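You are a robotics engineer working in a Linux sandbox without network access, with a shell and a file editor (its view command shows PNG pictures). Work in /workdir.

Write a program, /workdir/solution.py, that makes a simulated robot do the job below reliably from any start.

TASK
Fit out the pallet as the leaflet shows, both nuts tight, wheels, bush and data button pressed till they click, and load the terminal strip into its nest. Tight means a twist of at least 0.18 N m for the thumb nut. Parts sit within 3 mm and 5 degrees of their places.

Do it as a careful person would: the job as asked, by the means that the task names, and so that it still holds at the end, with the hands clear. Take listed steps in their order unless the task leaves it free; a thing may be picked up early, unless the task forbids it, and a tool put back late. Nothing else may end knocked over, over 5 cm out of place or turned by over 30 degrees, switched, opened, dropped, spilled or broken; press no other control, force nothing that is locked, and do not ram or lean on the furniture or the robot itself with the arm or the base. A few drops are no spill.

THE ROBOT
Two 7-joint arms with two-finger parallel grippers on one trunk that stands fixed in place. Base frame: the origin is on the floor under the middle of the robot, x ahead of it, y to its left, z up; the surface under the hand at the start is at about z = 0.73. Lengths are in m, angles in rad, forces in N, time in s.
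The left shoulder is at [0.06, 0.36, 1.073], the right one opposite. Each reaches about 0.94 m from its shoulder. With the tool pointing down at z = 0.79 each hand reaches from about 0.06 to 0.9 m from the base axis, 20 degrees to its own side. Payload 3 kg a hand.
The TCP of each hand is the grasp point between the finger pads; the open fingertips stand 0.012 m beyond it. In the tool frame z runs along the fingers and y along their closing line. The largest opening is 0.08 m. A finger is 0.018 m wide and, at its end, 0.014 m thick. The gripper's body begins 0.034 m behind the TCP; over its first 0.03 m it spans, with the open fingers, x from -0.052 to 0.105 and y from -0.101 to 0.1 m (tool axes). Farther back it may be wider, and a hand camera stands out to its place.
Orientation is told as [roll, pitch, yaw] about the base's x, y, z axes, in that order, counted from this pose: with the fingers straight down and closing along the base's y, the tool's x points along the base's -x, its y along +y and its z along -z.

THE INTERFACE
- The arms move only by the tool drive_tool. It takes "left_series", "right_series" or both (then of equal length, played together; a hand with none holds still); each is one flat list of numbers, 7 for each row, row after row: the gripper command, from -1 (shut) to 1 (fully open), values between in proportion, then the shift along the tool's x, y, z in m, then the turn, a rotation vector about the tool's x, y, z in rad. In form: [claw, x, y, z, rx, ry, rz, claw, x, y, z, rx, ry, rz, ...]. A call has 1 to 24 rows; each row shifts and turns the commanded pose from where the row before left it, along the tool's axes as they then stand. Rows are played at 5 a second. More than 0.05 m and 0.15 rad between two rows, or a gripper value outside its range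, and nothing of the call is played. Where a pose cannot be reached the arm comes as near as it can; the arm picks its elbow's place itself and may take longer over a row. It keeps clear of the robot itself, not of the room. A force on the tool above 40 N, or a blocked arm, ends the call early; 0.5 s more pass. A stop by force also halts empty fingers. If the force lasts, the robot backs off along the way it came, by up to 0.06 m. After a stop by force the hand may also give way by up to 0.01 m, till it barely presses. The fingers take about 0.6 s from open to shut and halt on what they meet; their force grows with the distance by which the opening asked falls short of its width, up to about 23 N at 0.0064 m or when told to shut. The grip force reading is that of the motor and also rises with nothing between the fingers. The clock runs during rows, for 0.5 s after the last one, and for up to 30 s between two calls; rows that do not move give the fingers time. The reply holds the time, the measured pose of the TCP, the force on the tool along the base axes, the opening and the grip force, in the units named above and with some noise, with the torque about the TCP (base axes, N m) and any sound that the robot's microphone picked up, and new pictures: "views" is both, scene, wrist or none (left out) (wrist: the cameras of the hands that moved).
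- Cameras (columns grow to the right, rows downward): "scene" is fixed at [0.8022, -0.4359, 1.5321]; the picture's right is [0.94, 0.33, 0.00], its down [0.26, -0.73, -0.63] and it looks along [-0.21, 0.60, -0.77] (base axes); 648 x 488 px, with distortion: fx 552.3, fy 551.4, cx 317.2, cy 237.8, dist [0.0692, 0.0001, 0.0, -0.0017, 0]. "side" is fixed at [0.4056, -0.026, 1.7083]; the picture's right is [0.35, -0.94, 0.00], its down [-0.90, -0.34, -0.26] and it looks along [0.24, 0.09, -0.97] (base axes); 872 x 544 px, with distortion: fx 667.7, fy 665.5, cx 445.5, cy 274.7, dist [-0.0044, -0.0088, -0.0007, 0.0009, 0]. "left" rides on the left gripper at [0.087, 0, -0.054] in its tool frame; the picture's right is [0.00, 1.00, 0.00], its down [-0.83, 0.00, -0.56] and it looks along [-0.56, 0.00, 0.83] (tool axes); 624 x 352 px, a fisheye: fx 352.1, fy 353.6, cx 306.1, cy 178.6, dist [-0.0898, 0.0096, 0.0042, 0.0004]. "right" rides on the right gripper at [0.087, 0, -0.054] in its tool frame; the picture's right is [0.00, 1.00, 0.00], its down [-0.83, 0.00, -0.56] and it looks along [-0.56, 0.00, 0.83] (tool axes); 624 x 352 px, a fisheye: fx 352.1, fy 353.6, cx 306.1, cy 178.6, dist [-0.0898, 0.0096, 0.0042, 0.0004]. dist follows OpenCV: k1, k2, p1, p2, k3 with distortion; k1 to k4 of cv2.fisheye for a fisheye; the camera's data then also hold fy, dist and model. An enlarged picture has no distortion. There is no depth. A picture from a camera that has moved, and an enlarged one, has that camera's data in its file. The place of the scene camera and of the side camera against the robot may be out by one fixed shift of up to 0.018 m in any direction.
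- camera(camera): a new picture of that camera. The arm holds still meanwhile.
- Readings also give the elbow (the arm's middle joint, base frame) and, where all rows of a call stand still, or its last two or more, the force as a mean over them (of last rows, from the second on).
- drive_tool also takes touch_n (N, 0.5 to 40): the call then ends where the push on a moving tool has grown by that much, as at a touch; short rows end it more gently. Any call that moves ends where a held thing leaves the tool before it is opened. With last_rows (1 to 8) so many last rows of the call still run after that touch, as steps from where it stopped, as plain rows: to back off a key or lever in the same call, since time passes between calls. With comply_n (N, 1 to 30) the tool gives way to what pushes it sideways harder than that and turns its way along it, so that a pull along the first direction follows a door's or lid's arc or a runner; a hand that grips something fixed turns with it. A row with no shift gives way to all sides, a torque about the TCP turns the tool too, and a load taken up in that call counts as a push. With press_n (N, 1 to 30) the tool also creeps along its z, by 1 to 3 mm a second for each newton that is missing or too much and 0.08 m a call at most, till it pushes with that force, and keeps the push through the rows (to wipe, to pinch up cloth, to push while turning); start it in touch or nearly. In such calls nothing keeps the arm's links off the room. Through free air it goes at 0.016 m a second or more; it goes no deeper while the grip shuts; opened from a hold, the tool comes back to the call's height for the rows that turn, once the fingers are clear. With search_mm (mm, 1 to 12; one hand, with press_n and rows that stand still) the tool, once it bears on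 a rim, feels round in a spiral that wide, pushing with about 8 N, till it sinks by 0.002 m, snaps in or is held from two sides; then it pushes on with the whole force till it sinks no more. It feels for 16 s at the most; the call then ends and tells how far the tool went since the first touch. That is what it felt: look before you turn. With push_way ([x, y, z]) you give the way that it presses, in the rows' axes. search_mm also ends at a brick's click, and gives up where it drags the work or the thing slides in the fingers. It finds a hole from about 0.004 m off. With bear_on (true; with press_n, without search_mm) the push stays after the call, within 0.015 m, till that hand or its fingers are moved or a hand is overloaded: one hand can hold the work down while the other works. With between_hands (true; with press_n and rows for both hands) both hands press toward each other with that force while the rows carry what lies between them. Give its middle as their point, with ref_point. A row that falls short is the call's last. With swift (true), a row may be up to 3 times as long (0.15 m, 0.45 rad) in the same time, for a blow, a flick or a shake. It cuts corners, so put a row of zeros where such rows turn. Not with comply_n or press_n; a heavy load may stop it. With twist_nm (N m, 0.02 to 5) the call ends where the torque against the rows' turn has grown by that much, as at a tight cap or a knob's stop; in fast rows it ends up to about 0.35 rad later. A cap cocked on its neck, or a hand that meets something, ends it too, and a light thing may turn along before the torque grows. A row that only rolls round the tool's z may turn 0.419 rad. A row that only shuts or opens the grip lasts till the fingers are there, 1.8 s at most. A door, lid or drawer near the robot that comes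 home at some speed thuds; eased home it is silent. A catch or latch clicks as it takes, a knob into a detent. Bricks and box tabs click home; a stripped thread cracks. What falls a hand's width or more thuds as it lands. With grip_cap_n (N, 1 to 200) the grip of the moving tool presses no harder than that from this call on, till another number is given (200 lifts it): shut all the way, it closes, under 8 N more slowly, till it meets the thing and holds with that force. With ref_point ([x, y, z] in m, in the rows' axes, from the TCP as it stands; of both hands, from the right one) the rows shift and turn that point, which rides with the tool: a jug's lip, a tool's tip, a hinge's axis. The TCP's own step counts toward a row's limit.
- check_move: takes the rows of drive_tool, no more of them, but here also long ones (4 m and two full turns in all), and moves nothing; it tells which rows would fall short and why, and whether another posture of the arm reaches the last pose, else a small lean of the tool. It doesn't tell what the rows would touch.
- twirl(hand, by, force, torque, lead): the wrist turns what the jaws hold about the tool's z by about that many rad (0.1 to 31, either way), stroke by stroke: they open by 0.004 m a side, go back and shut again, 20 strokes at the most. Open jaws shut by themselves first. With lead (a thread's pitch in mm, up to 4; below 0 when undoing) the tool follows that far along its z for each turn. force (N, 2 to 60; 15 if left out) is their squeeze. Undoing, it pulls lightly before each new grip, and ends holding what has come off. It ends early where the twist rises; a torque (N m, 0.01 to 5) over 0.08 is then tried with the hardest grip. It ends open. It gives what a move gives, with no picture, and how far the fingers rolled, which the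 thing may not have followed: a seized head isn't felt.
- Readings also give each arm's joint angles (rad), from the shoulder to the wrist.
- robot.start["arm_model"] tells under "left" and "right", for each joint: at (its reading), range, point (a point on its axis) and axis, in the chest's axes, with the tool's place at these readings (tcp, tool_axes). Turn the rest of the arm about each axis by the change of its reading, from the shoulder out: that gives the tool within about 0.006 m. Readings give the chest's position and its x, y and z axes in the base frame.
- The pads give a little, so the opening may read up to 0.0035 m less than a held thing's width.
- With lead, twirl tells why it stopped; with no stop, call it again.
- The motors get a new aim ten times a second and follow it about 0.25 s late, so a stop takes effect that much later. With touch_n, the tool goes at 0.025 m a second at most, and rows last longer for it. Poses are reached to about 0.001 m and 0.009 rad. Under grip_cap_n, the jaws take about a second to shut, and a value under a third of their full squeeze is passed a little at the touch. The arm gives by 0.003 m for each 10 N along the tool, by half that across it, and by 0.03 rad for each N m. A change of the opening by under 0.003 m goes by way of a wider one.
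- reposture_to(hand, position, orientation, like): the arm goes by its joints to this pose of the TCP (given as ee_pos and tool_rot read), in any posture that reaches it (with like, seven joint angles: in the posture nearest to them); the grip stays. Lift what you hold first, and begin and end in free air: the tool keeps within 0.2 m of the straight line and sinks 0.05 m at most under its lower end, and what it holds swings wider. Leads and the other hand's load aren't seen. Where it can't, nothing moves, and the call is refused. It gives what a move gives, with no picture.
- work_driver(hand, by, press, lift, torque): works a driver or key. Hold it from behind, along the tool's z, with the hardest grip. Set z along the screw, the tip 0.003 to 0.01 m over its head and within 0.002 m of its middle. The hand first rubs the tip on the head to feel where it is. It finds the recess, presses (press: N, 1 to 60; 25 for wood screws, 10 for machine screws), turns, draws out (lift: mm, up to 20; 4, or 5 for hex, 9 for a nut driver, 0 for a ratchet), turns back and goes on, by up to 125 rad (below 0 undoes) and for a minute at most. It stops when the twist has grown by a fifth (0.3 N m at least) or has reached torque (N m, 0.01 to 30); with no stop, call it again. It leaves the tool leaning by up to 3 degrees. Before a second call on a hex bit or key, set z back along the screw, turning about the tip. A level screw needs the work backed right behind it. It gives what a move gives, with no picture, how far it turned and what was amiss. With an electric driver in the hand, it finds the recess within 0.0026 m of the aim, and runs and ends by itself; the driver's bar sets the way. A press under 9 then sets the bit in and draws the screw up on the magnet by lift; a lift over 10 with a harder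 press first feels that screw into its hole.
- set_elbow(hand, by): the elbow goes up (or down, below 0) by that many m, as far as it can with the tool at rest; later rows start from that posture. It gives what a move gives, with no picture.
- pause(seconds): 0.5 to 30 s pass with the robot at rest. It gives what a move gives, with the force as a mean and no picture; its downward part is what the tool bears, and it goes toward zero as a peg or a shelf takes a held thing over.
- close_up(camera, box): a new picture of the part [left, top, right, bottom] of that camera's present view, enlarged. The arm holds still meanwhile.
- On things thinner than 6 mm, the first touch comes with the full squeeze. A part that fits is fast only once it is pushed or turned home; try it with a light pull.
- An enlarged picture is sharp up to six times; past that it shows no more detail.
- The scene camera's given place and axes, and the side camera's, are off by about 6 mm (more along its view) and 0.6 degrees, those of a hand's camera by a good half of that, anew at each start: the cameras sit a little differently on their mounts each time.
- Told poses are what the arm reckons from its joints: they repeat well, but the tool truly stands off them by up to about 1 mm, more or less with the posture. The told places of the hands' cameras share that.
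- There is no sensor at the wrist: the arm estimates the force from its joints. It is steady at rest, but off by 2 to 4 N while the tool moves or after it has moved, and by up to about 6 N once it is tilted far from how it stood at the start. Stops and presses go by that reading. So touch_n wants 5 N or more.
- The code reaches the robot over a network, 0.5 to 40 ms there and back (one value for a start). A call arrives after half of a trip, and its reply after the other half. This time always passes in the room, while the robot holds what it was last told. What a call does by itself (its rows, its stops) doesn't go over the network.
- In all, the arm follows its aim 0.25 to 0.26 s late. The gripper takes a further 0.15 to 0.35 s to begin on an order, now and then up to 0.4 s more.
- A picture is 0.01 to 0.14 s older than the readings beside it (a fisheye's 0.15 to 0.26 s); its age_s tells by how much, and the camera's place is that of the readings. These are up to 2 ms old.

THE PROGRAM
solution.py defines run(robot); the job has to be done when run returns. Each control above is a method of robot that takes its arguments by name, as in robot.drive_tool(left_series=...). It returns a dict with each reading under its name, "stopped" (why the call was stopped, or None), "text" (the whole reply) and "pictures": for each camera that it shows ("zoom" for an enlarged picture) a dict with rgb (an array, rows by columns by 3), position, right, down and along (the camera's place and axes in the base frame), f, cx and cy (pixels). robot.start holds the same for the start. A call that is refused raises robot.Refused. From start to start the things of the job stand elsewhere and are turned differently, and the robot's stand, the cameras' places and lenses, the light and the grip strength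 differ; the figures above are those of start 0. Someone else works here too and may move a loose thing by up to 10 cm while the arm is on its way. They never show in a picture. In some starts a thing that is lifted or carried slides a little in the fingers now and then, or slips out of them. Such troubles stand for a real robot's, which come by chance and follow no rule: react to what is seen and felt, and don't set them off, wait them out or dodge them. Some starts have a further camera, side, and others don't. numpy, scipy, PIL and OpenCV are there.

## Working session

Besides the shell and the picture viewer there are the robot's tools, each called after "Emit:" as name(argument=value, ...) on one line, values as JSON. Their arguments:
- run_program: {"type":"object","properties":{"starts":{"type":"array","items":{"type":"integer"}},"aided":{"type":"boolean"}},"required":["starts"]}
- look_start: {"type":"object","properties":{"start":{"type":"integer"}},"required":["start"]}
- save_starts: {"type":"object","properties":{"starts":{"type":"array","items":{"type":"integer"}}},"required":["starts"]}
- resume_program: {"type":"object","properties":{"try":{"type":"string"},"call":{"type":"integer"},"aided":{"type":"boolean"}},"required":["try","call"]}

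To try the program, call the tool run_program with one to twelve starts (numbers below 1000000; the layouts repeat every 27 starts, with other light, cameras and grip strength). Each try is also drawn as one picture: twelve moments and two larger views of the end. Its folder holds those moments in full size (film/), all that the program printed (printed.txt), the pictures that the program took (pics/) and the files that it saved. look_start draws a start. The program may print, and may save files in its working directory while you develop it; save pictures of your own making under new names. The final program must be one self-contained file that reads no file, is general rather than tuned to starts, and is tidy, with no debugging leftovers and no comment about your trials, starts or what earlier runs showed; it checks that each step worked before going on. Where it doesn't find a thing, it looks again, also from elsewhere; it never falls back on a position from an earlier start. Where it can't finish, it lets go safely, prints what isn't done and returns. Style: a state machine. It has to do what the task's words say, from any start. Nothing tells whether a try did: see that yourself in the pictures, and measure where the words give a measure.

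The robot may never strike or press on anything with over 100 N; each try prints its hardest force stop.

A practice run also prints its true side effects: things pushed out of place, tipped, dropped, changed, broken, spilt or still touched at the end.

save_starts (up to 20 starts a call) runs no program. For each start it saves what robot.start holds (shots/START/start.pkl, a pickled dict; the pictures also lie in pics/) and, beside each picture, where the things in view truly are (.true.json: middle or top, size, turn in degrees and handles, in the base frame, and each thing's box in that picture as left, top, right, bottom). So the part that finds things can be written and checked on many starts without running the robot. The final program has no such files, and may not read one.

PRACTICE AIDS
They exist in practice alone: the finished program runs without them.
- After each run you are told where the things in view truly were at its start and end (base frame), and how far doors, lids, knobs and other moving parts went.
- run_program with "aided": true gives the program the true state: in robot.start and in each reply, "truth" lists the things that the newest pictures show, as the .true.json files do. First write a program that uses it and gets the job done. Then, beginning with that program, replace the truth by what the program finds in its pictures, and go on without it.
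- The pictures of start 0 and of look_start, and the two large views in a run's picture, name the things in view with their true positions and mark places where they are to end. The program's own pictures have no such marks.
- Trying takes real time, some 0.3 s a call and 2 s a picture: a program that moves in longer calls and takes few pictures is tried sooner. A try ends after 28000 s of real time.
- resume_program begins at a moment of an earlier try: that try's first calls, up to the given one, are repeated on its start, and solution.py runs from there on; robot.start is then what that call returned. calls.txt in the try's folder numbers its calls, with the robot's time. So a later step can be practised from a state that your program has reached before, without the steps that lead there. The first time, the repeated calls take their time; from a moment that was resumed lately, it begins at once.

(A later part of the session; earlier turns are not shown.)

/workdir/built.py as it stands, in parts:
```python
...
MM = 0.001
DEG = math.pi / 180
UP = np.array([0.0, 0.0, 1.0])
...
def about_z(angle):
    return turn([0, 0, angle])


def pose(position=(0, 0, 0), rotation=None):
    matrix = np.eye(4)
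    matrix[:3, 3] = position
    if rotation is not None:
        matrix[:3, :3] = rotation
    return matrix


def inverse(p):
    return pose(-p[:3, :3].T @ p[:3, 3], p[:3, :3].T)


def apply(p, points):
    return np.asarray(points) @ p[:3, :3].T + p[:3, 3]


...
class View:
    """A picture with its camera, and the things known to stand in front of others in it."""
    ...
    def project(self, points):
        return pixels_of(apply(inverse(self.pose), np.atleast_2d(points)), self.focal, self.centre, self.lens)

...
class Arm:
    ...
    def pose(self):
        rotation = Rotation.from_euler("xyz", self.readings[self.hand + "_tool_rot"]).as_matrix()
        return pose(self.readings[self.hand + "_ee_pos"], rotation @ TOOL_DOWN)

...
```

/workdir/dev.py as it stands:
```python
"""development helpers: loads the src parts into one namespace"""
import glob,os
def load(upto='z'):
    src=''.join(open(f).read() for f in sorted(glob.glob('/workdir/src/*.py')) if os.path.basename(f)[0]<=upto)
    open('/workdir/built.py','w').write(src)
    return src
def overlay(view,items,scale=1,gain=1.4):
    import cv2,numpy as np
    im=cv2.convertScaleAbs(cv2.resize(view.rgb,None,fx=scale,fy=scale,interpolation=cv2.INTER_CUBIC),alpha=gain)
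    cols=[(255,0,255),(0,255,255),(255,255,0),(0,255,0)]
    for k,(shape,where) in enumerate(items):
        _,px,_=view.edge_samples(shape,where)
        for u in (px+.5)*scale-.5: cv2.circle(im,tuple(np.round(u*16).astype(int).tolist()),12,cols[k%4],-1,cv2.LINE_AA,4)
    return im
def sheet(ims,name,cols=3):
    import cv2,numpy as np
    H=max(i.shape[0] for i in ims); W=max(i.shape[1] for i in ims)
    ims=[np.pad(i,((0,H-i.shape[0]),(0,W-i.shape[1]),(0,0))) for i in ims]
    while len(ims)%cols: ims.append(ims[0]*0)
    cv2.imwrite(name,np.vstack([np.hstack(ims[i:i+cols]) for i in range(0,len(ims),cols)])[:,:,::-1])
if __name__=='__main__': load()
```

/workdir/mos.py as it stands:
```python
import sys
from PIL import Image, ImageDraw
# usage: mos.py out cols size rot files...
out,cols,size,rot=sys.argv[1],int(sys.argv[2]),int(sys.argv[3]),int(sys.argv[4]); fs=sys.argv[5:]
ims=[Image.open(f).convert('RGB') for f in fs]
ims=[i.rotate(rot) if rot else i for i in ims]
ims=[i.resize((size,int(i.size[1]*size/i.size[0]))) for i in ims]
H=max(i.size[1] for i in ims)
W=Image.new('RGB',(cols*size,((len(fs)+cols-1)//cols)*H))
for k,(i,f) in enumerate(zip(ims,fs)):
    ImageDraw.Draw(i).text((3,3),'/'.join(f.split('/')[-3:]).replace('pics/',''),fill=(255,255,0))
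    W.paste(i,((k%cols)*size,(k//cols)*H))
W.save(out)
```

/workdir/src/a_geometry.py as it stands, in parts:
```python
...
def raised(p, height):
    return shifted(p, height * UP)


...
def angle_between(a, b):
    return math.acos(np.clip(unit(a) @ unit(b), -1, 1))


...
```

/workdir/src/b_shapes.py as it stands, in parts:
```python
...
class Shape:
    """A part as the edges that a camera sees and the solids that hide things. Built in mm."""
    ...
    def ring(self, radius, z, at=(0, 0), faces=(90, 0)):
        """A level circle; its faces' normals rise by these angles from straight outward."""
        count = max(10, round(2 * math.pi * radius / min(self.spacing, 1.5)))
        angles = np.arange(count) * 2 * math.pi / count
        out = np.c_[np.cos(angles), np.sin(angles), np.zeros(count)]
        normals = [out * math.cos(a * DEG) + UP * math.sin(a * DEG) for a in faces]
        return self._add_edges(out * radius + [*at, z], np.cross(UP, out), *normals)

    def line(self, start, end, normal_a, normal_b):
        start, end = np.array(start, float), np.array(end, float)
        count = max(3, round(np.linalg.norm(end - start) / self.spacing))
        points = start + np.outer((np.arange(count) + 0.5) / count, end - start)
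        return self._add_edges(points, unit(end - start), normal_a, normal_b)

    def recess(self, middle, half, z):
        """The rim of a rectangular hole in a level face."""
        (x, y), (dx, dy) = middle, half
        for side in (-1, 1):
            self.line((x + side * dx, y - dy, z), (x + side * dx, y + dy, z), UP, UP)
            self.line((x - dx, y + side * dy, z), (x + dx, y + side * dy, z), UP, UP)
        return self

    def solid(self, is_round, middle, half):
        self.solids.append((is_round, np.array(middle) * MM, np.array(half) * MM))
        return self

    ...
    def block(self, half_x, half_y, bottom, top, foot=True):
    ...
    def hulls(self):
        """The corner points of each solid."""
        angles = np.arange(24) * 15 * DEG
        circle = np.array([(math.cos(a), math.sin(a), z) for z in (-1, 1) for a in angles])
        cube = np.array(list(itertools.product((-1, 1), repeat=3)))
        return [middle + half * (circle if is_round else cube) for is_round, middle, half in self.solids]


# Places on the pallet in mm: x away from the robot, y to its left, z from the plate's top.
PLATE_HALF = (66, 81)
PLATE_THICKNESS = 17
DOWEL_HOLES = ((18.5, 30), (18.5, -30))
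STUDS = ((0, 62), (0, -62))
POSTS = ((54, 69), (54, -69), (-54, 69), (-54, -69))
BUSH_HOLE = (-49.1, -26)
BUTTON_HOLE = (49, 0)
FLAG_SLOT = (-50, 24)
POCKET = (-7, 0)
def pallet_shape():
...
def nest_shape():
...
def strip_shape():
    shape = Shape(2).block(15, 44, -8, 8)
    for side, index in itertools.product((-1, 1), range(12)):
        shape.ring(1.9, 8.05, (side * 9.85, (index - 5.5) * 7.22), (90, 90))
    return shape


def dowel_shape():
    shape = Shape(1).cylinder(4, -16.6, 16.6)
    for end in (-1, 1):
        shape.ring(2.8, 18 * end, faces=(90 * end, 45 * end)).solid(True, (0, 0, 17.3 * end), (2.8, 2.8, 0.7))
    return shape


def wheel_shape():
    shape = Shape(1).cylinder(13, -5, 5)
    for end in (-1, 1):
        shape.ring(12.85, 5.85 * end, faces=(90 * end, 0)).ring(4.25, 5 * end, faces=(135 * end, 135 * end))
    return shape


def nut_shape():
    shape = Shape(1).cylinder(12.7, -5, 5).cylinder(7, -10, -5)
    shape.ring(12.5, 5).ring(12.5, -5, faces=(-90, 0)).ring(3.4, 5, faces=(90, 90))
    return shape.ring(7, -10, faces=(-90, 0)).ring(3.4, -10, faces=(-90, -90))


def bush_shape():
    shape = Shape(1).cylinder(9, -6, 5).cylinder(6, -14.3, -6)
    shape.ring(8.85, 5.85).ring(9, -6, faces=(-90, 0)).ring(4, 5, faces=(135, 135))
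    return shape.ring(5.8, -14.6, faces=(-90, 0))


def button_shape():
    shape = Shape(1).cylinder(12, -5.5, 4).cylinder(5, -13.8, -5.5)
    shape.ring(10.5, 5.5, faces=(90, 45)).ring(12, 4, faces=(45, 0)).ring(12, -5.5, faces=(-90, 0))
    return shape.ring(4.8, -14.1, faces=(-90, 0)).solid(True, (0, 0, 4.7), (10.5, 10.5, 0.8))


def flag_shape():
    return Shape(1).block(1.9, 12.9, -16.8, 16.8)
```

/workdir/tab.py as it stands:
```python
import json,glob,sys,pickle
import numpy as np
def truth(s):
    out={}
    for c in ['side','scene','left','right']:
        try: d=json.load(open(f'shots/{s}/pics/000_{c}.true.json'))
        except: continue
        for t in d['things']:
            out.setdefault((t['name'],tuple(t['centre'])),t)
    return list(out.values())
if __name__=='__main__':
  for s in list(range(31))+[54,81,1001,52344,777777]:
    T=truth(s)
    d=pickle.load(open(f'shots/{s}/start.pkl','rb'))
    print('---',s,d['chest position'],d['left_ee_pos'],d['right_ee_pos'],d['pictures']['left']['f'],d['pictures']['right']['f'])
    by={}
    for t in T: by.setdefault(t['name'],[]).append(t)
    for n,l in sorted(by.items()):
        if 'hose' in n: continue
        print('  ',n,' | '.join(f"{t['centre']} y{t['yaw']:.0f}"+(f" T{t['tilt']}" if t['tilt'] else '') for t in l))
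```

View /workdir/v/m.png

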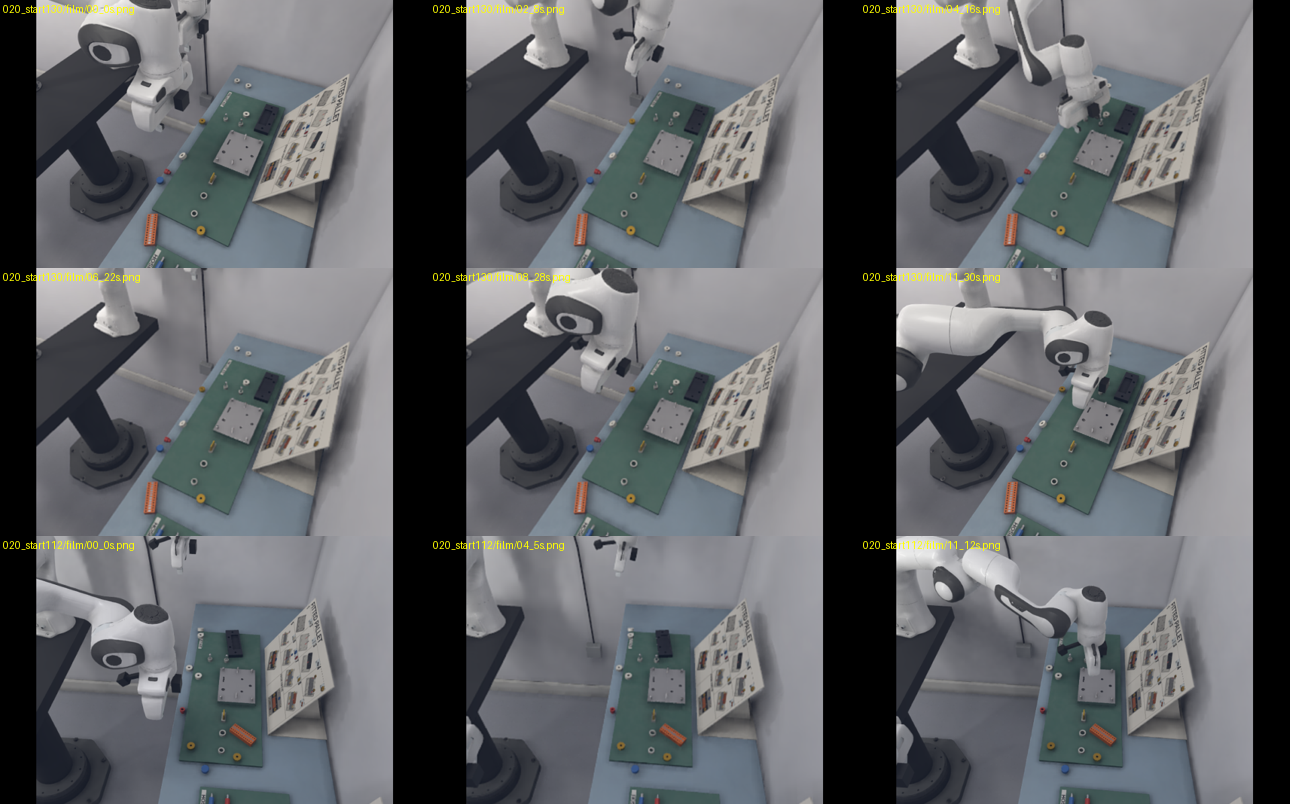

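```bash
cd /workdir; cat runs/020_start110/pics/003_left.json | head -c 700; echo; cat runs/020_start110/pics/004_zoom.json | head -c 600; echo; python - <<'E'
import tab,numpy as np
for s in range(27):
    T=tab.truth(s); f=[t for t in T if 'flag' in t['name']][0]['centre']; c,y0=f[0],f[1]+0.14
    o=[]
    for n in ('nest','strip','bush','button','nut','wheel'):
        for t in T:
            if n in t['name']:
                p=t['centre']; dl=np.hypot(p[0]-.06,p[1]-.36); dr=np.hypot(p[0]-.06,p[1]+.36)
                if n in('nest','strip') or min(dl,dr)>0.78 or t['tilt']>40: o.append(f"{n}({(p[0]-c)*1e3:.0f},{(p[1]-y0)*1e3:.0f}) d{min(dl,dr):.2f}"+(f" y{t['yaw']:.0f}" if n in('nest','strip') or t['tilt']>40 else '')+(f" T{t['tilt']:.0f}" if t['tilt'] else ''))
    print(s,round(c,2),round(y0,2),'; '.join(o))
print(sorted(round(t['tilt']) for s in range(27) for t in tab.truth(s) if t['tilt'] and ('nut' in t['name'] or 'wheel' in t['name'])))
E
```

```text
{"position": [0.5604, 0.4195, 1.0902], "right": [0.0008, 1.0, 0.002], "down": [0.9257, -0.0014, 0.3784], "along": [0.3784, 0.0016, -0.9257], "f": 352.1, "cx": 306.1, "cy": 178.6, "fy": 353.6, "dist": [-0.0898, 0.0096, 0.0042, 0.0004], "model": "fisheye", "age_s": 0.2}
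{"position": [0.5604, 0.4195, 1.0903], "right": [0.0008, 1.0, 0.002], "down": [0.9257, -0.0014, 0.3784], "along": [0.3784, 0.0016, -0.9257], "f": 1105.8, "cx": 649.5, "cy": 69.8, "age_s": 0.217}
0 0.7 0.01 nest(80,205) d0.73 y-90; strip(70,-154) d0.74 y-17; wheel(167,334) d0.81
1 0.7 0.06 nest(82,317) d0.72 y-74 T7; strip(-98,94) d0.58 y-1
2 0.7 0.11 nest(80,205) d0.72 y-90; strip(90,-269) d0.76 y130; bush(3,-365) d0.65 y-7 T90; wheel(158,248) d0.80
3 0.75 0.06 nest(62,184) d0.76 y100; strip(76,-243) d0.79 y-111; nut(124,-352) d0.82
4 0.8 0.06 nest(20,236) d0.76 y98; strip(66,-208) d0.83 y144; nut(50,-292) d0.80
5 0.75 0.06 nest(62,317) d0.75 y137 T7; strip(71,-356) d0.76 y10
6 0.7 0.16 nest(80,205) d0.72 y-90; strip(103,-270) d0.78 y24
7 0.7 0.06 nest(80,205) d0.73 y-90; strip(-83,-136) d0.63 y-123
8 0.75 0.01 nest(86,326) d0.78 y-75 T6; strip(-51,-320) d0.64 y142 T13; nut(59,-319) d0.75 y-51 T60; wheel(101,197) d0.81
9 0.75 0.11 nest(135,273) d0.83 y-1 T7; strip(-125,-13) d0.62 y-178; nut(78,-174) d0.82
10 0.7 0.01 nest(100,275) d0.74 y175; strip(-26,-343) d0.61 y-175
11 0.7 0.01 nest(80,205) d0.73 y-90; strip(-74,-224) d0.58 y-99
12 0.7 0.01 nest(80,205) d0.73 y-90; strip(110,-261) d0.76 y-9; nut(-139,-142) d0.55 y-100 T52
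13 0.7 0.06 nest(99,314) d0.74 y71 T7; strip(127,-255) d0.78 y174
14 0.7 0.01 nest(80,205) d0.73 y-90; strip(-127,24) d0.61 y61; bush(141,-246) d0.79
15 0.75 0.06 nest(80,205) d0.78 y-90; strip(75,-155) d0.81 y122
16 0.75 0.06 nest(80,205) d0.78 y-90; strip(-26,-340) d0.67 y-2; bush(123,-279) d0.83; nut(-138,48) d0.61 y56 T55
17 0.7 0.01 nest(-92,5) d0.65 y-74; strip(-121,-298) d0.52 y-173; wheel(184,325) d0.82
18 0.75 0.01 nest(100,306) d0.79 y7; strip(13,-346) d0.70 y-173
19 0.7 0.16 nest(107,291) d0.75 y4; strip(-120,-147) d0.63 y89
20 0.75 0.01 nest(80,205) d0.78 y-90; strip(31,-318) d0.72 y-41 T13; bush(-77,-359) d0.61 y152 T90; wheel(153,354) d0.84
21 0.75 0.11 nest(93,257) d0.78 y-90; strip(-95,-296) d0.62 y-57
22 0.75 0.06 nest(80,205) d0.78 y-90; strip(-94,-363) d0.60 y118; bush(-154,-175) d0.59 y-90 T90
23 0.8 0.01 nest(80,205) d0.83 y-90; strip(-91,-13) d0.74 y38; bush(60,-109) d0.84; button(-152,-269) d0.60 y-102 T90
24 0.7 0.11 nest(32,247) d0.67 y135; strip(-74,8) d0.62 y118; nut(139,-258) d0.81 y102 T54
25 0.75 0.11 nest(80,205) d0.77 y-90; strip(-106,-337) d0.60 y162; nut(37,-112) d0.81
26 0.7 0.16 nest(80,205) d0.72 y-90; strip(-129,-157) d0.62 y64; nut(58,-164) d0.78; wheel(167,283) d0.81
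[17, 19, 20, 30, 31, 32, 32, 33, 33, 36, 37, 37, 39, 52, 54, 55, 60]
```

```bash
cd /workdir; cat > ds.py <<'E'
"""dataset helpers"""
import json,glob,os,cv2,numpy as np,tab
def pic(f):
    d=json.load(open(f[:-4]+'.json')); d['rgb']=cv2.imread(f)[:,:,::-1].copy(); return d
RUNS=[108,110,112,116,119,121,124,128,130,131,132,133]
def surveys(s):
    return [(f,'left' if 'left' in f else 'right') for f in sorted(glob.glob(f'/workdir/runs/020_start{s}/pics/*.png')) if ('left' in f or 'right' in f) and '/000_' not in f]
def layout(s):
    T=tab.truth(s%27); f=[t for t in T if 'flag' in t['name']][0]['centre']; return T,round(f[0],2),round(f[1]+0.14,2)
E
cat > t7.py <<'E'
import dev,ds; exec(dev.load('c'))
np.set_printoptions(precision=2,suppress=True,linewidth=220)
def col(v,p):
    u=v.project(np.array(p))[0]
    if not((u>8).all() and (u<v.size-8).all()) or u[1]>255: return None
    return np.log(cv2.getRectSubPix(v.rgb.astype(np.float32),(3,3),tuple(u)).reshape(-1,3).mean(0)+4)
def ch(l): return np.array([l.mean(),l[0]-l[1],l[2]-l[1]])
res={}
for s in ds.RUNS:
    T,c,y0=ds.layout(s)
    for f,h in ds.surveys(s):
        v=View(ds.pic(f))
        g=[col(v,(c+x,y0+y,.74)) for x in np.arange(-.12,.12,.02) for y in np.arange(-.3,.3,.02)]; g=np.median([x for x in g if x is not None],0)
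        res.setdefault('ABSgreen',[]).append(ch(g))
        def add(n,p):
            l=col(v,p)
            if l is not None: res.setdefault(n,[]).append(ch(l-g))
        add('pallet',(c+.03,y0,.757)); add('table',(c-.02,y0+.46,.73)); add('table',(c-.1,y0-.345,.73)); add('leaf',(c+.145,y0+.04,.742))
        add('ring',(c+.0085,y0-.205,.75)); add('holder',(c-.07-.007,y0+.135,.752))
        for t in T:
            if t['tilt']>15: continue
            p=np.array(t['centre']); n=t['name']
            if 'wheel' in n: add(n,p+[.009,0,.006])
            if 'nut' in n: add(n,p+[.008,0,.007])
            if 'bush' in n: add(n,p+[.0065,0,.0105])
            if 'button' in n: add(n,p+[0,0,.01])
            if 'nest' in n: add(n,p+[0,0,.006])
            if 'flag' in n: add(n,p+[-.002,0,.008])
            if 'strip' in n: add(n,p+about_z(t['yaw']*DEG)@[0,.0135,.008])
for n,l in res.items(): print(n.ljust(16),len(l),*(np.percentile(l,q,axis=0) for q in (0,10,50,90,100)))
E
python t7.py
```

```text
ABSgreen         36 [ 4.27 -0.32 -0.08] [ 4.31 -0.28 -0.06] [ 4.44 -0.26 -0.03] [ 4.6  -0.23 -0.02] [ 4.76 -0.21  0.02]
pallet           32 [0.32 0.24 0.04] [0.33 0.25 0.06] [0.42 0.27 0.07] [0.46 0.27 0.07] [0.5  0.29 0.08]
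table            43 [-0.5   0.12 -0.27] [ 0.22  0.13 -0.02] [0.34 0.15 0.13] [0.45 0.57 0.14] [0.49 0.86 0.15]
holder           30 [-0.18  0.08 -0.01] [0.02 0.14 0.02] [0.14 0.22 0.04] [0.36 0.25 0.06] [0.44 0.27 0.07]
nest block       14 [-0.71  0.14  0.21] [-0.68  0.16  0.22] [-0.59  0.18  0.25] [-0.5   0.19  0.28] [-0.49  0.2   0.28]
corner wheel     91 [-0.33 -0.   -0.  ] [0.02 0.12 0.01] [0.55 0.24 0.02] [0.73 0.27 0.04] [0.79 0.29 0.13]
thumb nut        35 [-0.36 -0.02 -0.74] [-0.11  0.23 -0.65] [ 0.08  0.4  -0.36] [ 0.2   0.48 -0.09] [0.5  0.51 0.02]
ring             24 [-0.32 -0.   -0.28] [-0.06  0.03  0.  ] [0.14 0.16 0.02] [0.43 0.25 0.04] [0.54 0.38 0.04]
sensor flag      26 [-0.39  0.26 -0.8 ] [-0.02  0.41 -0.79] [ 0.08  0.43 -0.69] [ 0.26  0.45 -0.57] [ 0.33  0.46 -0.21]
terminal strip   20 [-0.5   0.33 -0.38] [-0.4   0.58 -0.34] [ 0.02  0.83 -0.27] [0.22 0.86 0.01] [0.26 0.88 0.17]
index bush       15 [-0.18 -0.    0.  ] [-0.16  0.01  0.01] [-0.03  0.46  0.05] [0.26 0.95 0.14] [0.36 1.05 0.15]
data button      25 [-0.44 -0.21  0.31] [-0.03 -0.18  0.38] [ 0.04 -0.13  0.46] [0.26 0.   0.49] [0.28 0.06 0.52]
```

```bash
cd /workdir; python mos.py v/m.png 7 180 180 $(ls runs/020_start121/pics/*zoom.png) $(ls runs/020_start132/pics/*zoom.png | head -14); python - <<'E'
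import tab
for t in tab.truth(0):
    if any(k in t['name'] for k in('flag','dowel','bush','button','board')): print({k:v for k,v in t.items() if k!='box'})
E
```

```text
{'name': 'steel dowel', 'centre': [0.63, 0.145, 0.758], 'size': [0.008, 0.008, 0.036], 'yaw': -90.0, 'tilt': 0, 'foot_top_z': [0.74, 0.776]}
{'name': 'steel dowel', 'centre': [0.695, 0.145, 0.758], 'size': [0.008, 0.008, 0.036], 'yaw': -90.0, 'tilt': 0, 'foot_top_z': [0.74, 0.776]}
{'name': 'sensor flag', 'centre': [0.7, -0.13, 0.757], 'size': [0.026, 0.004, 0.034], 'yaw': -90.0, 'tilt': 0, 'foot_top_z': [0.74, 0.774]}
{'name': 'index bush', 'centre': [0.622, -0.051, 0.75], 'size': [0.018, 0.018, 0.021], 'yaw': 171.0, 'tilt': 0, 'foot_top_z': [0.74, 0.761]}
{'name': 'data button', 'centre': [0.604, -0.204, 0.75], 'size': [0.024, 0.024, 0.02], 'yaw': 3.0, 'tilt': 0, 'foot_top_z': [0.74, 0.76]}
{'name': 'pallet kit board', 'centre': [0.7, 0.01, 0.741], 'size': [0.62, 0.26, 0.022], 'yaw': -90.0, 'tilt': 0, 'foot_top_z': [0.73, 0.752]}
```

View /workdir/v/m.png

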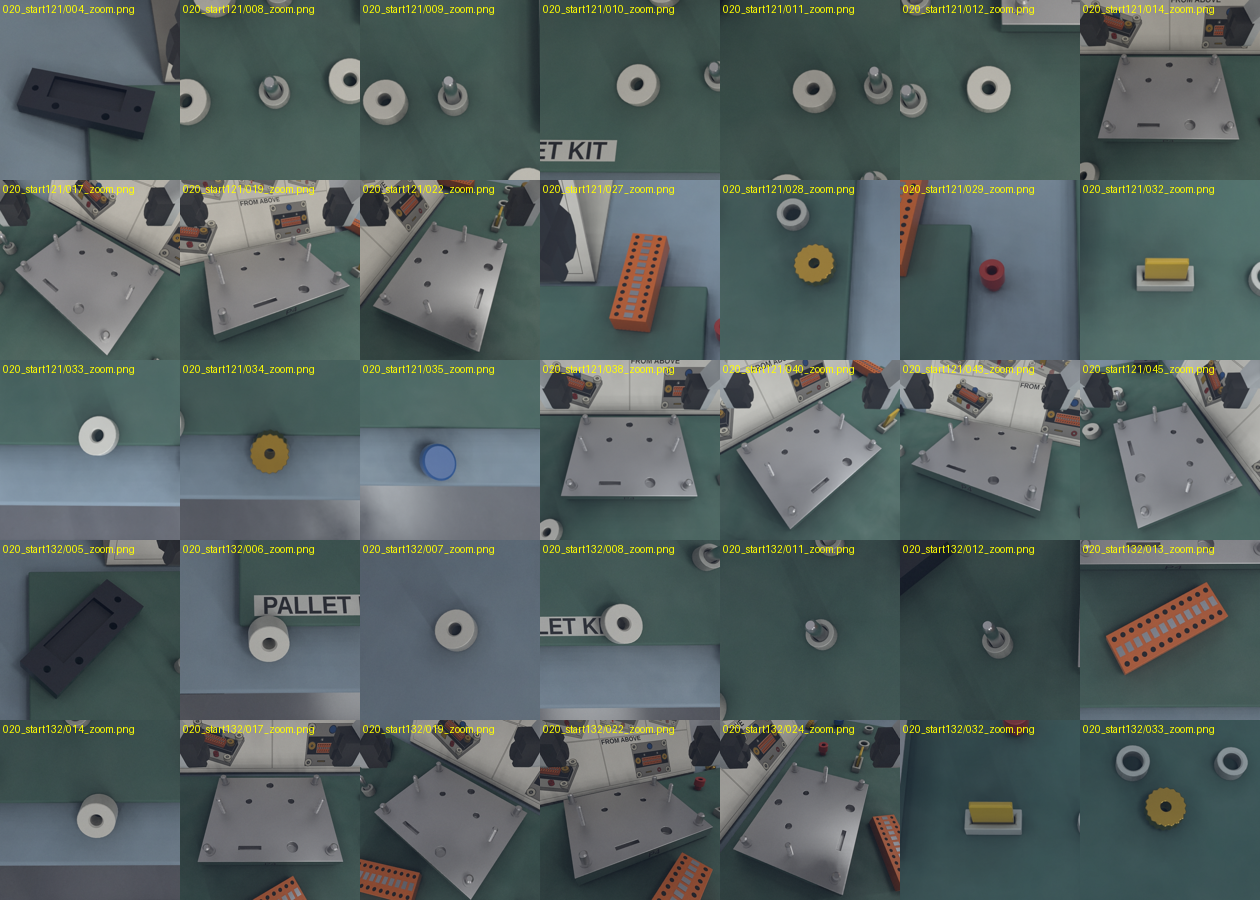

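```bash
cd /workdir; cat > t8.py <<'E'
import dev,ds; exec(dev.load('c'))
ims=[]
for f in ['runs/020_start121/pics/032_zoom.png','runs/020_start132/pics/032_zoom.png','runs/020_start121/pics/008_zoom.png']:
    im=cv2.imread(f)[::-1,::-1,::-1]; ims.append(cv2.convertScaleAbs(cv2.resize(im[190:430,200:440],None,fx=1.75,fy=1.75,interpolation=cv2.INTER_CUBIC),alpha=1.4))
dev.sheet(ims,'v/m.png',3)
E
python t8.py; grep -l flag runs/*/solution.py | tr '\n' ' '
```

```text
runs/007_start0/solution.py runs/007_start1/solution.py runs/008_start0/solution.py runs/014_start0/solution.py runs/016_start18/solution.py runs/016_start23/solution.py runs/016_start3/solution.py runs/016_start4/solution.py runs/017_start18/solution.py runs/017_start4/solution.py runs/020_start108/solution.py runs/020_start110/solution.py runs/020_start112/solution.py runs/020_start116/solution.py runs/020_start119/solution.py runs/020_start121/solution.py runs/020_start124/solution.py runs/020_start128/solution.py runs/020_start130/solution.py runs/020_start131/solution.py runs/020_start132/solution.py runs/020_start133/solution.py 
```

View /workdir/v/m.png

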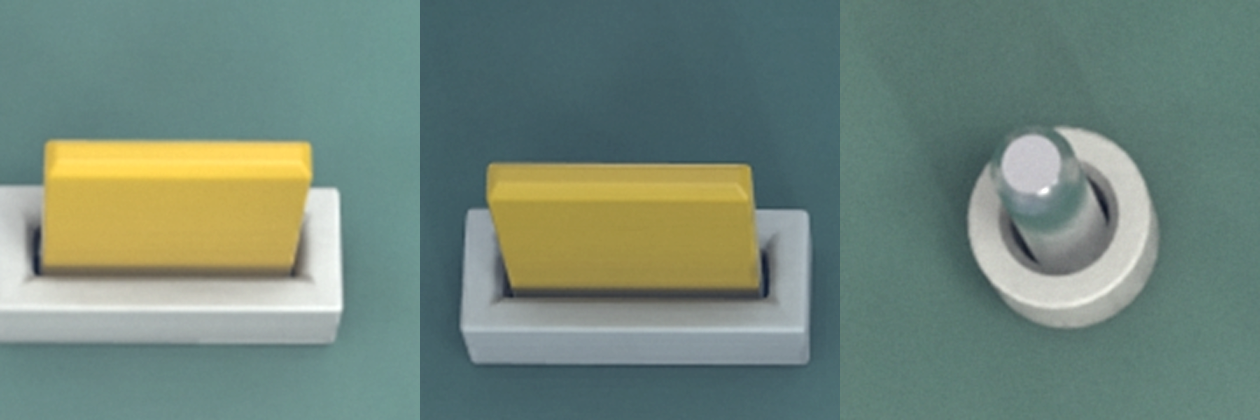

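```bash
cd /workdir; python - <<'E'
import re
s=open('src/b_shapes.py').read()
s=s[:s.index('def flag_shape')]+'''def flag_shape():
    return Shape(1).block(2, 13, -15.8, 15.8).recess((0, 0), (0.8, 11.8), 17).solid(False, (0, 0, 0), (0.8, 11.8, 17))


# Places on the kit's board in mm, from the middle of its top.
BOARD_HALF = (130, 310)
BOARD_THICKNESS = 10
DOWEL_HOLDERS = ((-70, 135), (-5, 135))
FLAG_HOLDER = (0, -140)
LEAFLET_HALF_WIDTH, LEAFLET_HEIGHT, LEAFLET_DEPTH = 210, 265, 153


def board_shape():
    shape = Shape(10).block(*BOARD_HALF, -BOARD_THICKNESS, 0, foot=False)
    for at, radius, height in (*((at, 9, 12) for at in DOWEL_HOLDERS), ((0, -205), 11, 10), ((0, -270), 10, 10)):
        shape.ring(radius, height, at).solid(True, (*at, height / 2), (radius, radius, height / 2))
    return shape.recess(FLAG_HOLDER, (7, 18), 10).solid(False, (*FLAG_HOLDER, 5), (7, 18, 5))


def leaflet_shape():
    """The sloping card, from the middle of its foot; a fine stair stands for its body."""
    shape, half, back, steps = Shape(8), LEAFLET_HALF_WIDTH, LEAFLET_DEPTH, 50
    shape.line((0, -half, 1), (0, half, 1), UP, UP)
    for y in (-half, half):
        shape.line((0, y, 1), (back, y, LEAFLET_HEIGHT), UP, UP)
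    for step in range(steps):
        front, top = (step + 1) / steps * back, (step + 1) / steps * LEAFLET_HEIGHT
        shape.solid(False, ((front + back) / 2, 0, top / 2), ((back - front) / 2, half, top / 2))
    return shape


def hand_shape(opening):
    """A hand in its tool frame, with the fingers that far apart."""
    shape, gap = Shape(1), opening / MM / 2
    for side in (-1, 1):
        for near, far, thickness, half_width in FINGER_SECTIONS:
            shape.solid(False, (0, side * (gap + thickness / 2), (near + far) / 2),
                        (half_width, thickness / 2, (far - near) / 2))
    return shape


# A finger along the tool's z: from, to, thickness and half width in mm.
FINGER_SECTIONS = ((4, 12.5, 14, 9), (-12, 4, 17, 9.5), (-22, -12, 22, 10.5), (-34, -22, 27, 11))
'''
open('src/b_shapes.py','w').write(s)
E
cat > t9.py <<'E'
import dev,ds; exec(dev.load('c'))
CAM=pose((0.0867,0,-0.0536),np.column_stack([[0,1,0],np.cross([-0.5625,0,0.8268],[0,1,0]),[-0.5625,0,0.8268]]))
ims=[]
for f,op in (('runs/020_start110/pics/009_left.png',0.08),('runs/020_start132/pics/031_right.png',0.08)):
    v=View(ds.pic(f)); tool=v.pose@inverse(CAM); im=cv2.resize(v.rgb,None,fx=2,fy=2)
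    for h in hand_shape(op).hulls():
        cv2.polylines(im,[cv2.convexHull((v.project(apply(tool,h))*2).astype(np.int32))],True,(255,0,255),1)
    ims.append(im[380:])
dev.sheet(ims,'v/m.png',1)
E
python t9.py
```

```text
(no output)
```

View /workdir/v/m.png

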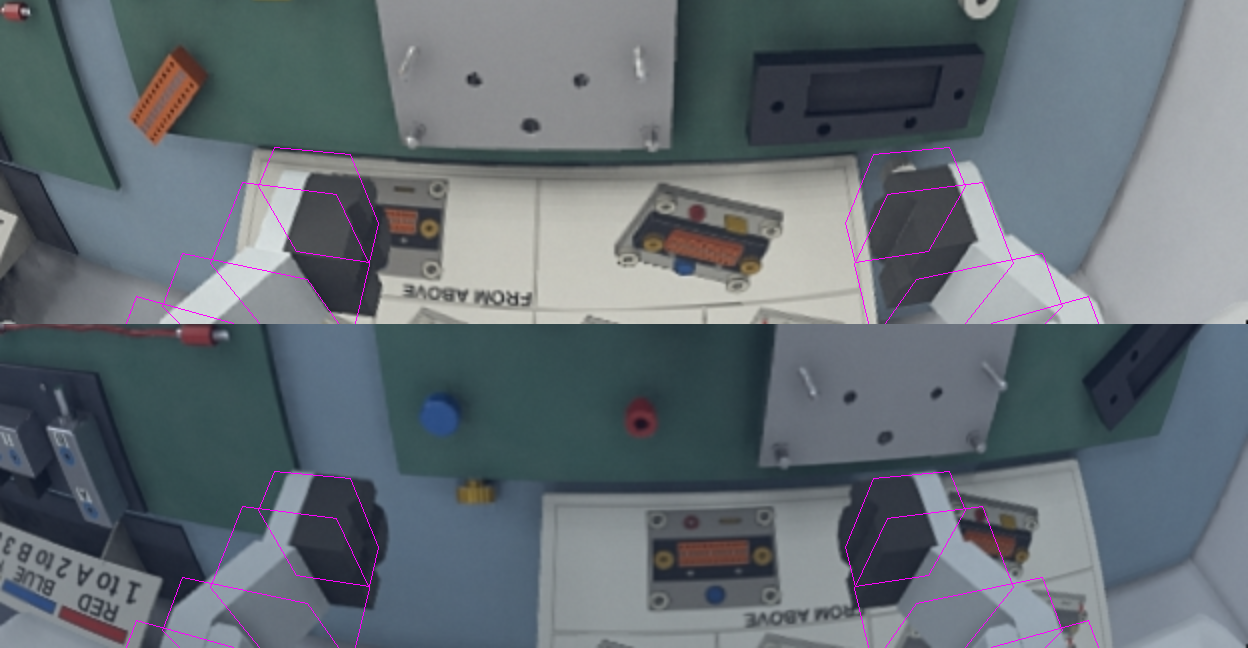

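```bash
cd /workdir; cat > src/e_bench.py <<'E'


# ---------------------------------------------------------------- what stands on the table

TABLE_TOP = 0.73
BOARD_TOP = TABLE_TOP + BOARD_THICKNESS * MM
PLATE_TOP = BOARD_TOP + PLATE_THICKNESS * MM
PALLET, BOARD, LEAFLET = pallet_shape(), board_shape(), leaflet_shape()
ROUND = 24


@dataclass(frozen=True, eq=False)
class Kind:
    """A sort of part. Lengths are in mm, in its own frame, where z is up once it is fitted."""
    name: str
    shape: Shape
    colour: str
    spins: int     # how many turns about z leave it looking the same
    width: float   # along x, where it is gripped
    floor: float   # the fingers stay above this z
    seats: tuple   # its places on the pallet
    seated: float  # its origin's height over the plate there
    travel: float  # how far it slides from the first touch to there
    clicks: bool = False

    @cached_property
    def radius(self):
        return np.linalg.norm(np.vstack(self.shape.hulls()), axis=1).max()


DOWEL = Kind("dowel", dowel_shape(), "grey", ROUND, 8, -3, DOWEL_HOLES, 9, 9)
NEST = Kind("nest", nest_shape(), "black", 1, 56, -8, ((0, 0),), 8.7, 29)
NUT = Kind("thumb nut", nut_shape(), "yellow", ROUND, 26, -6, STUDS, 33, 7)
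WHEEL = Kind("wheel", wheel_shape(), "white", ROUND, 26, -6, POSTS, 9, 12, clicks=True)
BUTTON = Kind("data button", button_shape(), "blue", ROUND, 24, -5.5, (BUTTON_HOLE,), 6.2, 9, clicks=True)
BUSH = Kind("bush", bush_shape(), "red", ROUND, 18, -6, (BUSH_HOLE,), 6.7, 9, clicks=True)
FLAG = Kind("flag", flag_shape(), "yellow", 2, 4, 2, (FLAG_SLOT,), 8, 9)
STRIP = Kind("terminal strip", strip_shape(), "orange", 2, 30, -2, (POCKET,), 18.7, 6)
LEAFLET_ORDER = (DOWEL, NEST, NUT, WHEEL, BUTTON, BUSH, FLAG, STRIP)


@dataclass(eq=False)
class Part:
    kind: Kind
    pose: np.ndarray
    views: list = field(default_factory=list)

    @property
    def tilt(self):
        return angle_between(self.pose[:3, 2], UP)


@dataclass(eq=False)
class Seat:
    """A place on the pallet, and how far the work there has got."""
    kind: Kind
    at: tuple
    height: float
    filled: bool = False
    done: bool = False

    def on(self, pallet):
        return pallet @ pose(np.array([*self.at, self.height]) * MM)


class Terrain:
    """The height of whatever stands at each spot of the table."""
    CORNER = np.array([0.2, -0.8])
    CELLS = (1100, 1600)

    def __init__(self, things):
        self.heights = np.full(self.CELLS, TABLE_TOP, np.float32)
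        hulls = [apply(where, hull) for shape, where in things for hull in shape.hulls()]
        for hull in sorted(hulls, key=lambda corners: corners[:, 2].max()):
            outline = cv2.convexHull(((hull[:, 1::-1] - self.CORNER[::-1]) / MM).round().astype(np.int32))
            cv2.fillConvexPoly(self.heights, outline, float(hull[:, 2].max()))
        self.widened = {0: self.heights}

    def under(self, points, margin=0):
        """The greatest height within margin mm of each point."""
        if margin not in self.widened:
            disc = cv2.getStructuringElement(cv2.MORPH_ELLIPSE, (2 * margin + 1,) * 2)
            self.widened[margin] = cv2.dilate(self.heights, disc)
        cell = np.clip(((points[..., :2] - self.CORNER) / MM + 0.5).astype(int), 0, np.array(self.CELLS) - 1)
        return self.widened[margin][cell[..., 0], cell[..., 1]]

    def gap(self, points, margin=0):
        return (points[..., 2] - self.under(points, margin)).min(-1)

    def rested(self, shape, where):
        """The pose, moved up or down till the part touches what is under it."""
        return raised(where, -self.gap(apply(where, shape.skin)))


class Bench:
    """All that is known of the table."""

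    def __init__(self):
        self.board = self.pallet = self.leaflet = None
        self.loose = []
        self.seats = [Seat(kind, at, kind.seated) for kind in LEAFLET_ORDER for at in kind.seats]

    def fitted(self, without=None):
        return [(seat.kind.shape, seat.on(self.pallet)) for seat in self.seats if seat.filled and seat is not without]

    def furniture(self):
        return [(BOARD, self.board), (PALLET, self.pallet), (LEAFLET, self.leaflet), (SURROUNDINGS, self.board)]

    def terrain(self, without=None):
        loose = [(part.kind.shape, part.pose) for part in self.loose if part is not without]
        return Terrain(self.furniture() + self.fitted(without) + loose)

    def ground(self):
        """What a loose part can lie on."""
        return Terrain([(BOARD_SLAB, self.board), (PALLET, self.pallet)] + self.fitted())
E
cat > src/f_finding.py <<'E'


# ---------------------------------------------------------------- finding things

# Log brightness, log red/green and log blue/green, each less that of the kit's green board.
PALETTE = {"board": (0, 0, 0), "table": (0.3, 0.15, 0.13), "grey": (0.45, 0.26, 0.05), "black": (-0.6, 0.18, 0.25),
           "yellow": (0.1, 0.44, -0.55), "orange": (0.1, 0.8, -0.3), "red": (0, 0.9, 0.12), "blue": (0.04, -0.12, 0.45)}
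BOARD_TONE = np.array([4.45, -0.26, -0.03])


def tones(log_rgb):
    red, green, blue = np.moveaxis(log_rgb, -1, 0)
    return np.stack([(red + green + blue) / 3, red - green, blue - green], -1)


def colours_of(tone):
    """For each name of the palette, where that is the nearest colour."""
    apart = [(((tone - np.float32(entry)) * np.float32([0.22, 1, 1])) ** 2).sum(-1) for entry in PALETTE.values()]
    nearest = np.argmin(apart, 0)
    return {name: nearest == index for index, name in enumerate(PALETTE)}


def disc(radius):
    return cv2.getStructuringElement(cv2.MORPH_ELLIPSE, (2 * round(radius) + 1,) * 2)


def patches(mask):
    """The connected patches of a mask as lists of (row, column), the largest first."""
    count, labels = cv2.connectedComponents(mask.astype(np.uint8))
    return sorted((np.argwhere(labels == label) for label in range(1, count)), key=len, reverse=True)
E
python - <<'E'
s=open('/workdir/src/a_geometry.py').read()
s=s.replace("import re\n","import re\nfrom dataclasses import dataclass, field\nfrom enum import Enum, auto\nfrom functools import cached_property\n")
open('/workdir/src/a_geometry.py','w').write(s)
s=open('/workdir/src/b_shapes.py').read()
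s=s.replace('''        return [middle + half * (circle if is_round else cube) for is_round, middle, half in self.solids]
''','''        return [middle + half * (circle if is_round else cube) for is_round, middle, half in self.solids]

    @cached_property
    def skin(self):
        """Points all round the part."""
        return np.vstack([self.edges[:, 0], *self.hulls()])
''')
s=s.replace('''def leaflet_shape''','''def surroundings_shape():
    """Where the hands keep out, seen from the board: the kit to its right and the wall to its left."""
    shape = Shape(1).solid(False, (50, -450, 0), (200, 55, 18)).solid(False, (150, -700, 0), (300, 195, 250))
    return shape.solid(False, (0, 700, 0), (600, 145, 600))


def leaflet_shape''')
open('/workdir/src/b_shapes.py','w').write(s)
s=open('/workdir/src/e_bench.py').read()
s=s.replace("PALLET, BOARD, LEAFLET = pallet_shape(), board_shape(), leaflet_shape()\n","PALLET, BOARD, LEAFLET, SURROUNDINGS = pallet_shape(), board_shape(), leaflet_shape(), surroundings_shape()\nBOARD_SLAB = Shape(10).block(*BOARD_HALF, -BOARD_THICKNESS, 0)\n")
open('/workdir/src/e_bench.py','w').write(s)
E
cat > t9.py <<'E'
import dev,ds,sys; exec(dev.load('f'))
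COL=dict(board=(0,90,0),table=(60,90,130),grey=(200,200,200),black=(0,0,0),yellow=(255,255,0),orange=(255,128,0),red=(255,0,0),blue=(0,0,255))
ims=[]
for s in ds.RUNS:
    f,h=ds.surveys(s)[-1]; v=View(ds.pic(f))
    t=tones(v.log); g=colours_of(t-BOARD_TONE)['board']; ref=np.median(t[g],0); print(s,ref.round(2))
    c=colours_of(t-ref); im=np.zeros_like(v.rgb)
    for n in c: im[c[n]]=COL[n]
    ims.append(cv2.resize(im[::-1,::-1],None,fx=.68,fy=.68,interpolation=cv2.INTER_AREA))
dev.sheet(ims,'v/m.png',3)
E
python t9.py
```

```text
108 [ 4.49 -0.25 -0.02]
110 [ 4.67 -0.22 -0.06]
112 [ 4.39 -0.25 -0.02]
116 [ 4.56 -0.24 -0.02]
119 [ 4.65 -0.22 -0.05]
121 [ 4.65 -0.26 -0.03]
124 [ 4.55 -0.22 -0.02]
128 [ 4.41 -0.22 -0.04]
130 [ 4.56 -0.24 -0.04]
131 [ 4.42 -0.23 -0.05]
132 [ 4.43 -0.3   0.03]
133 [ 4.48 -0.25 -0.01]
```

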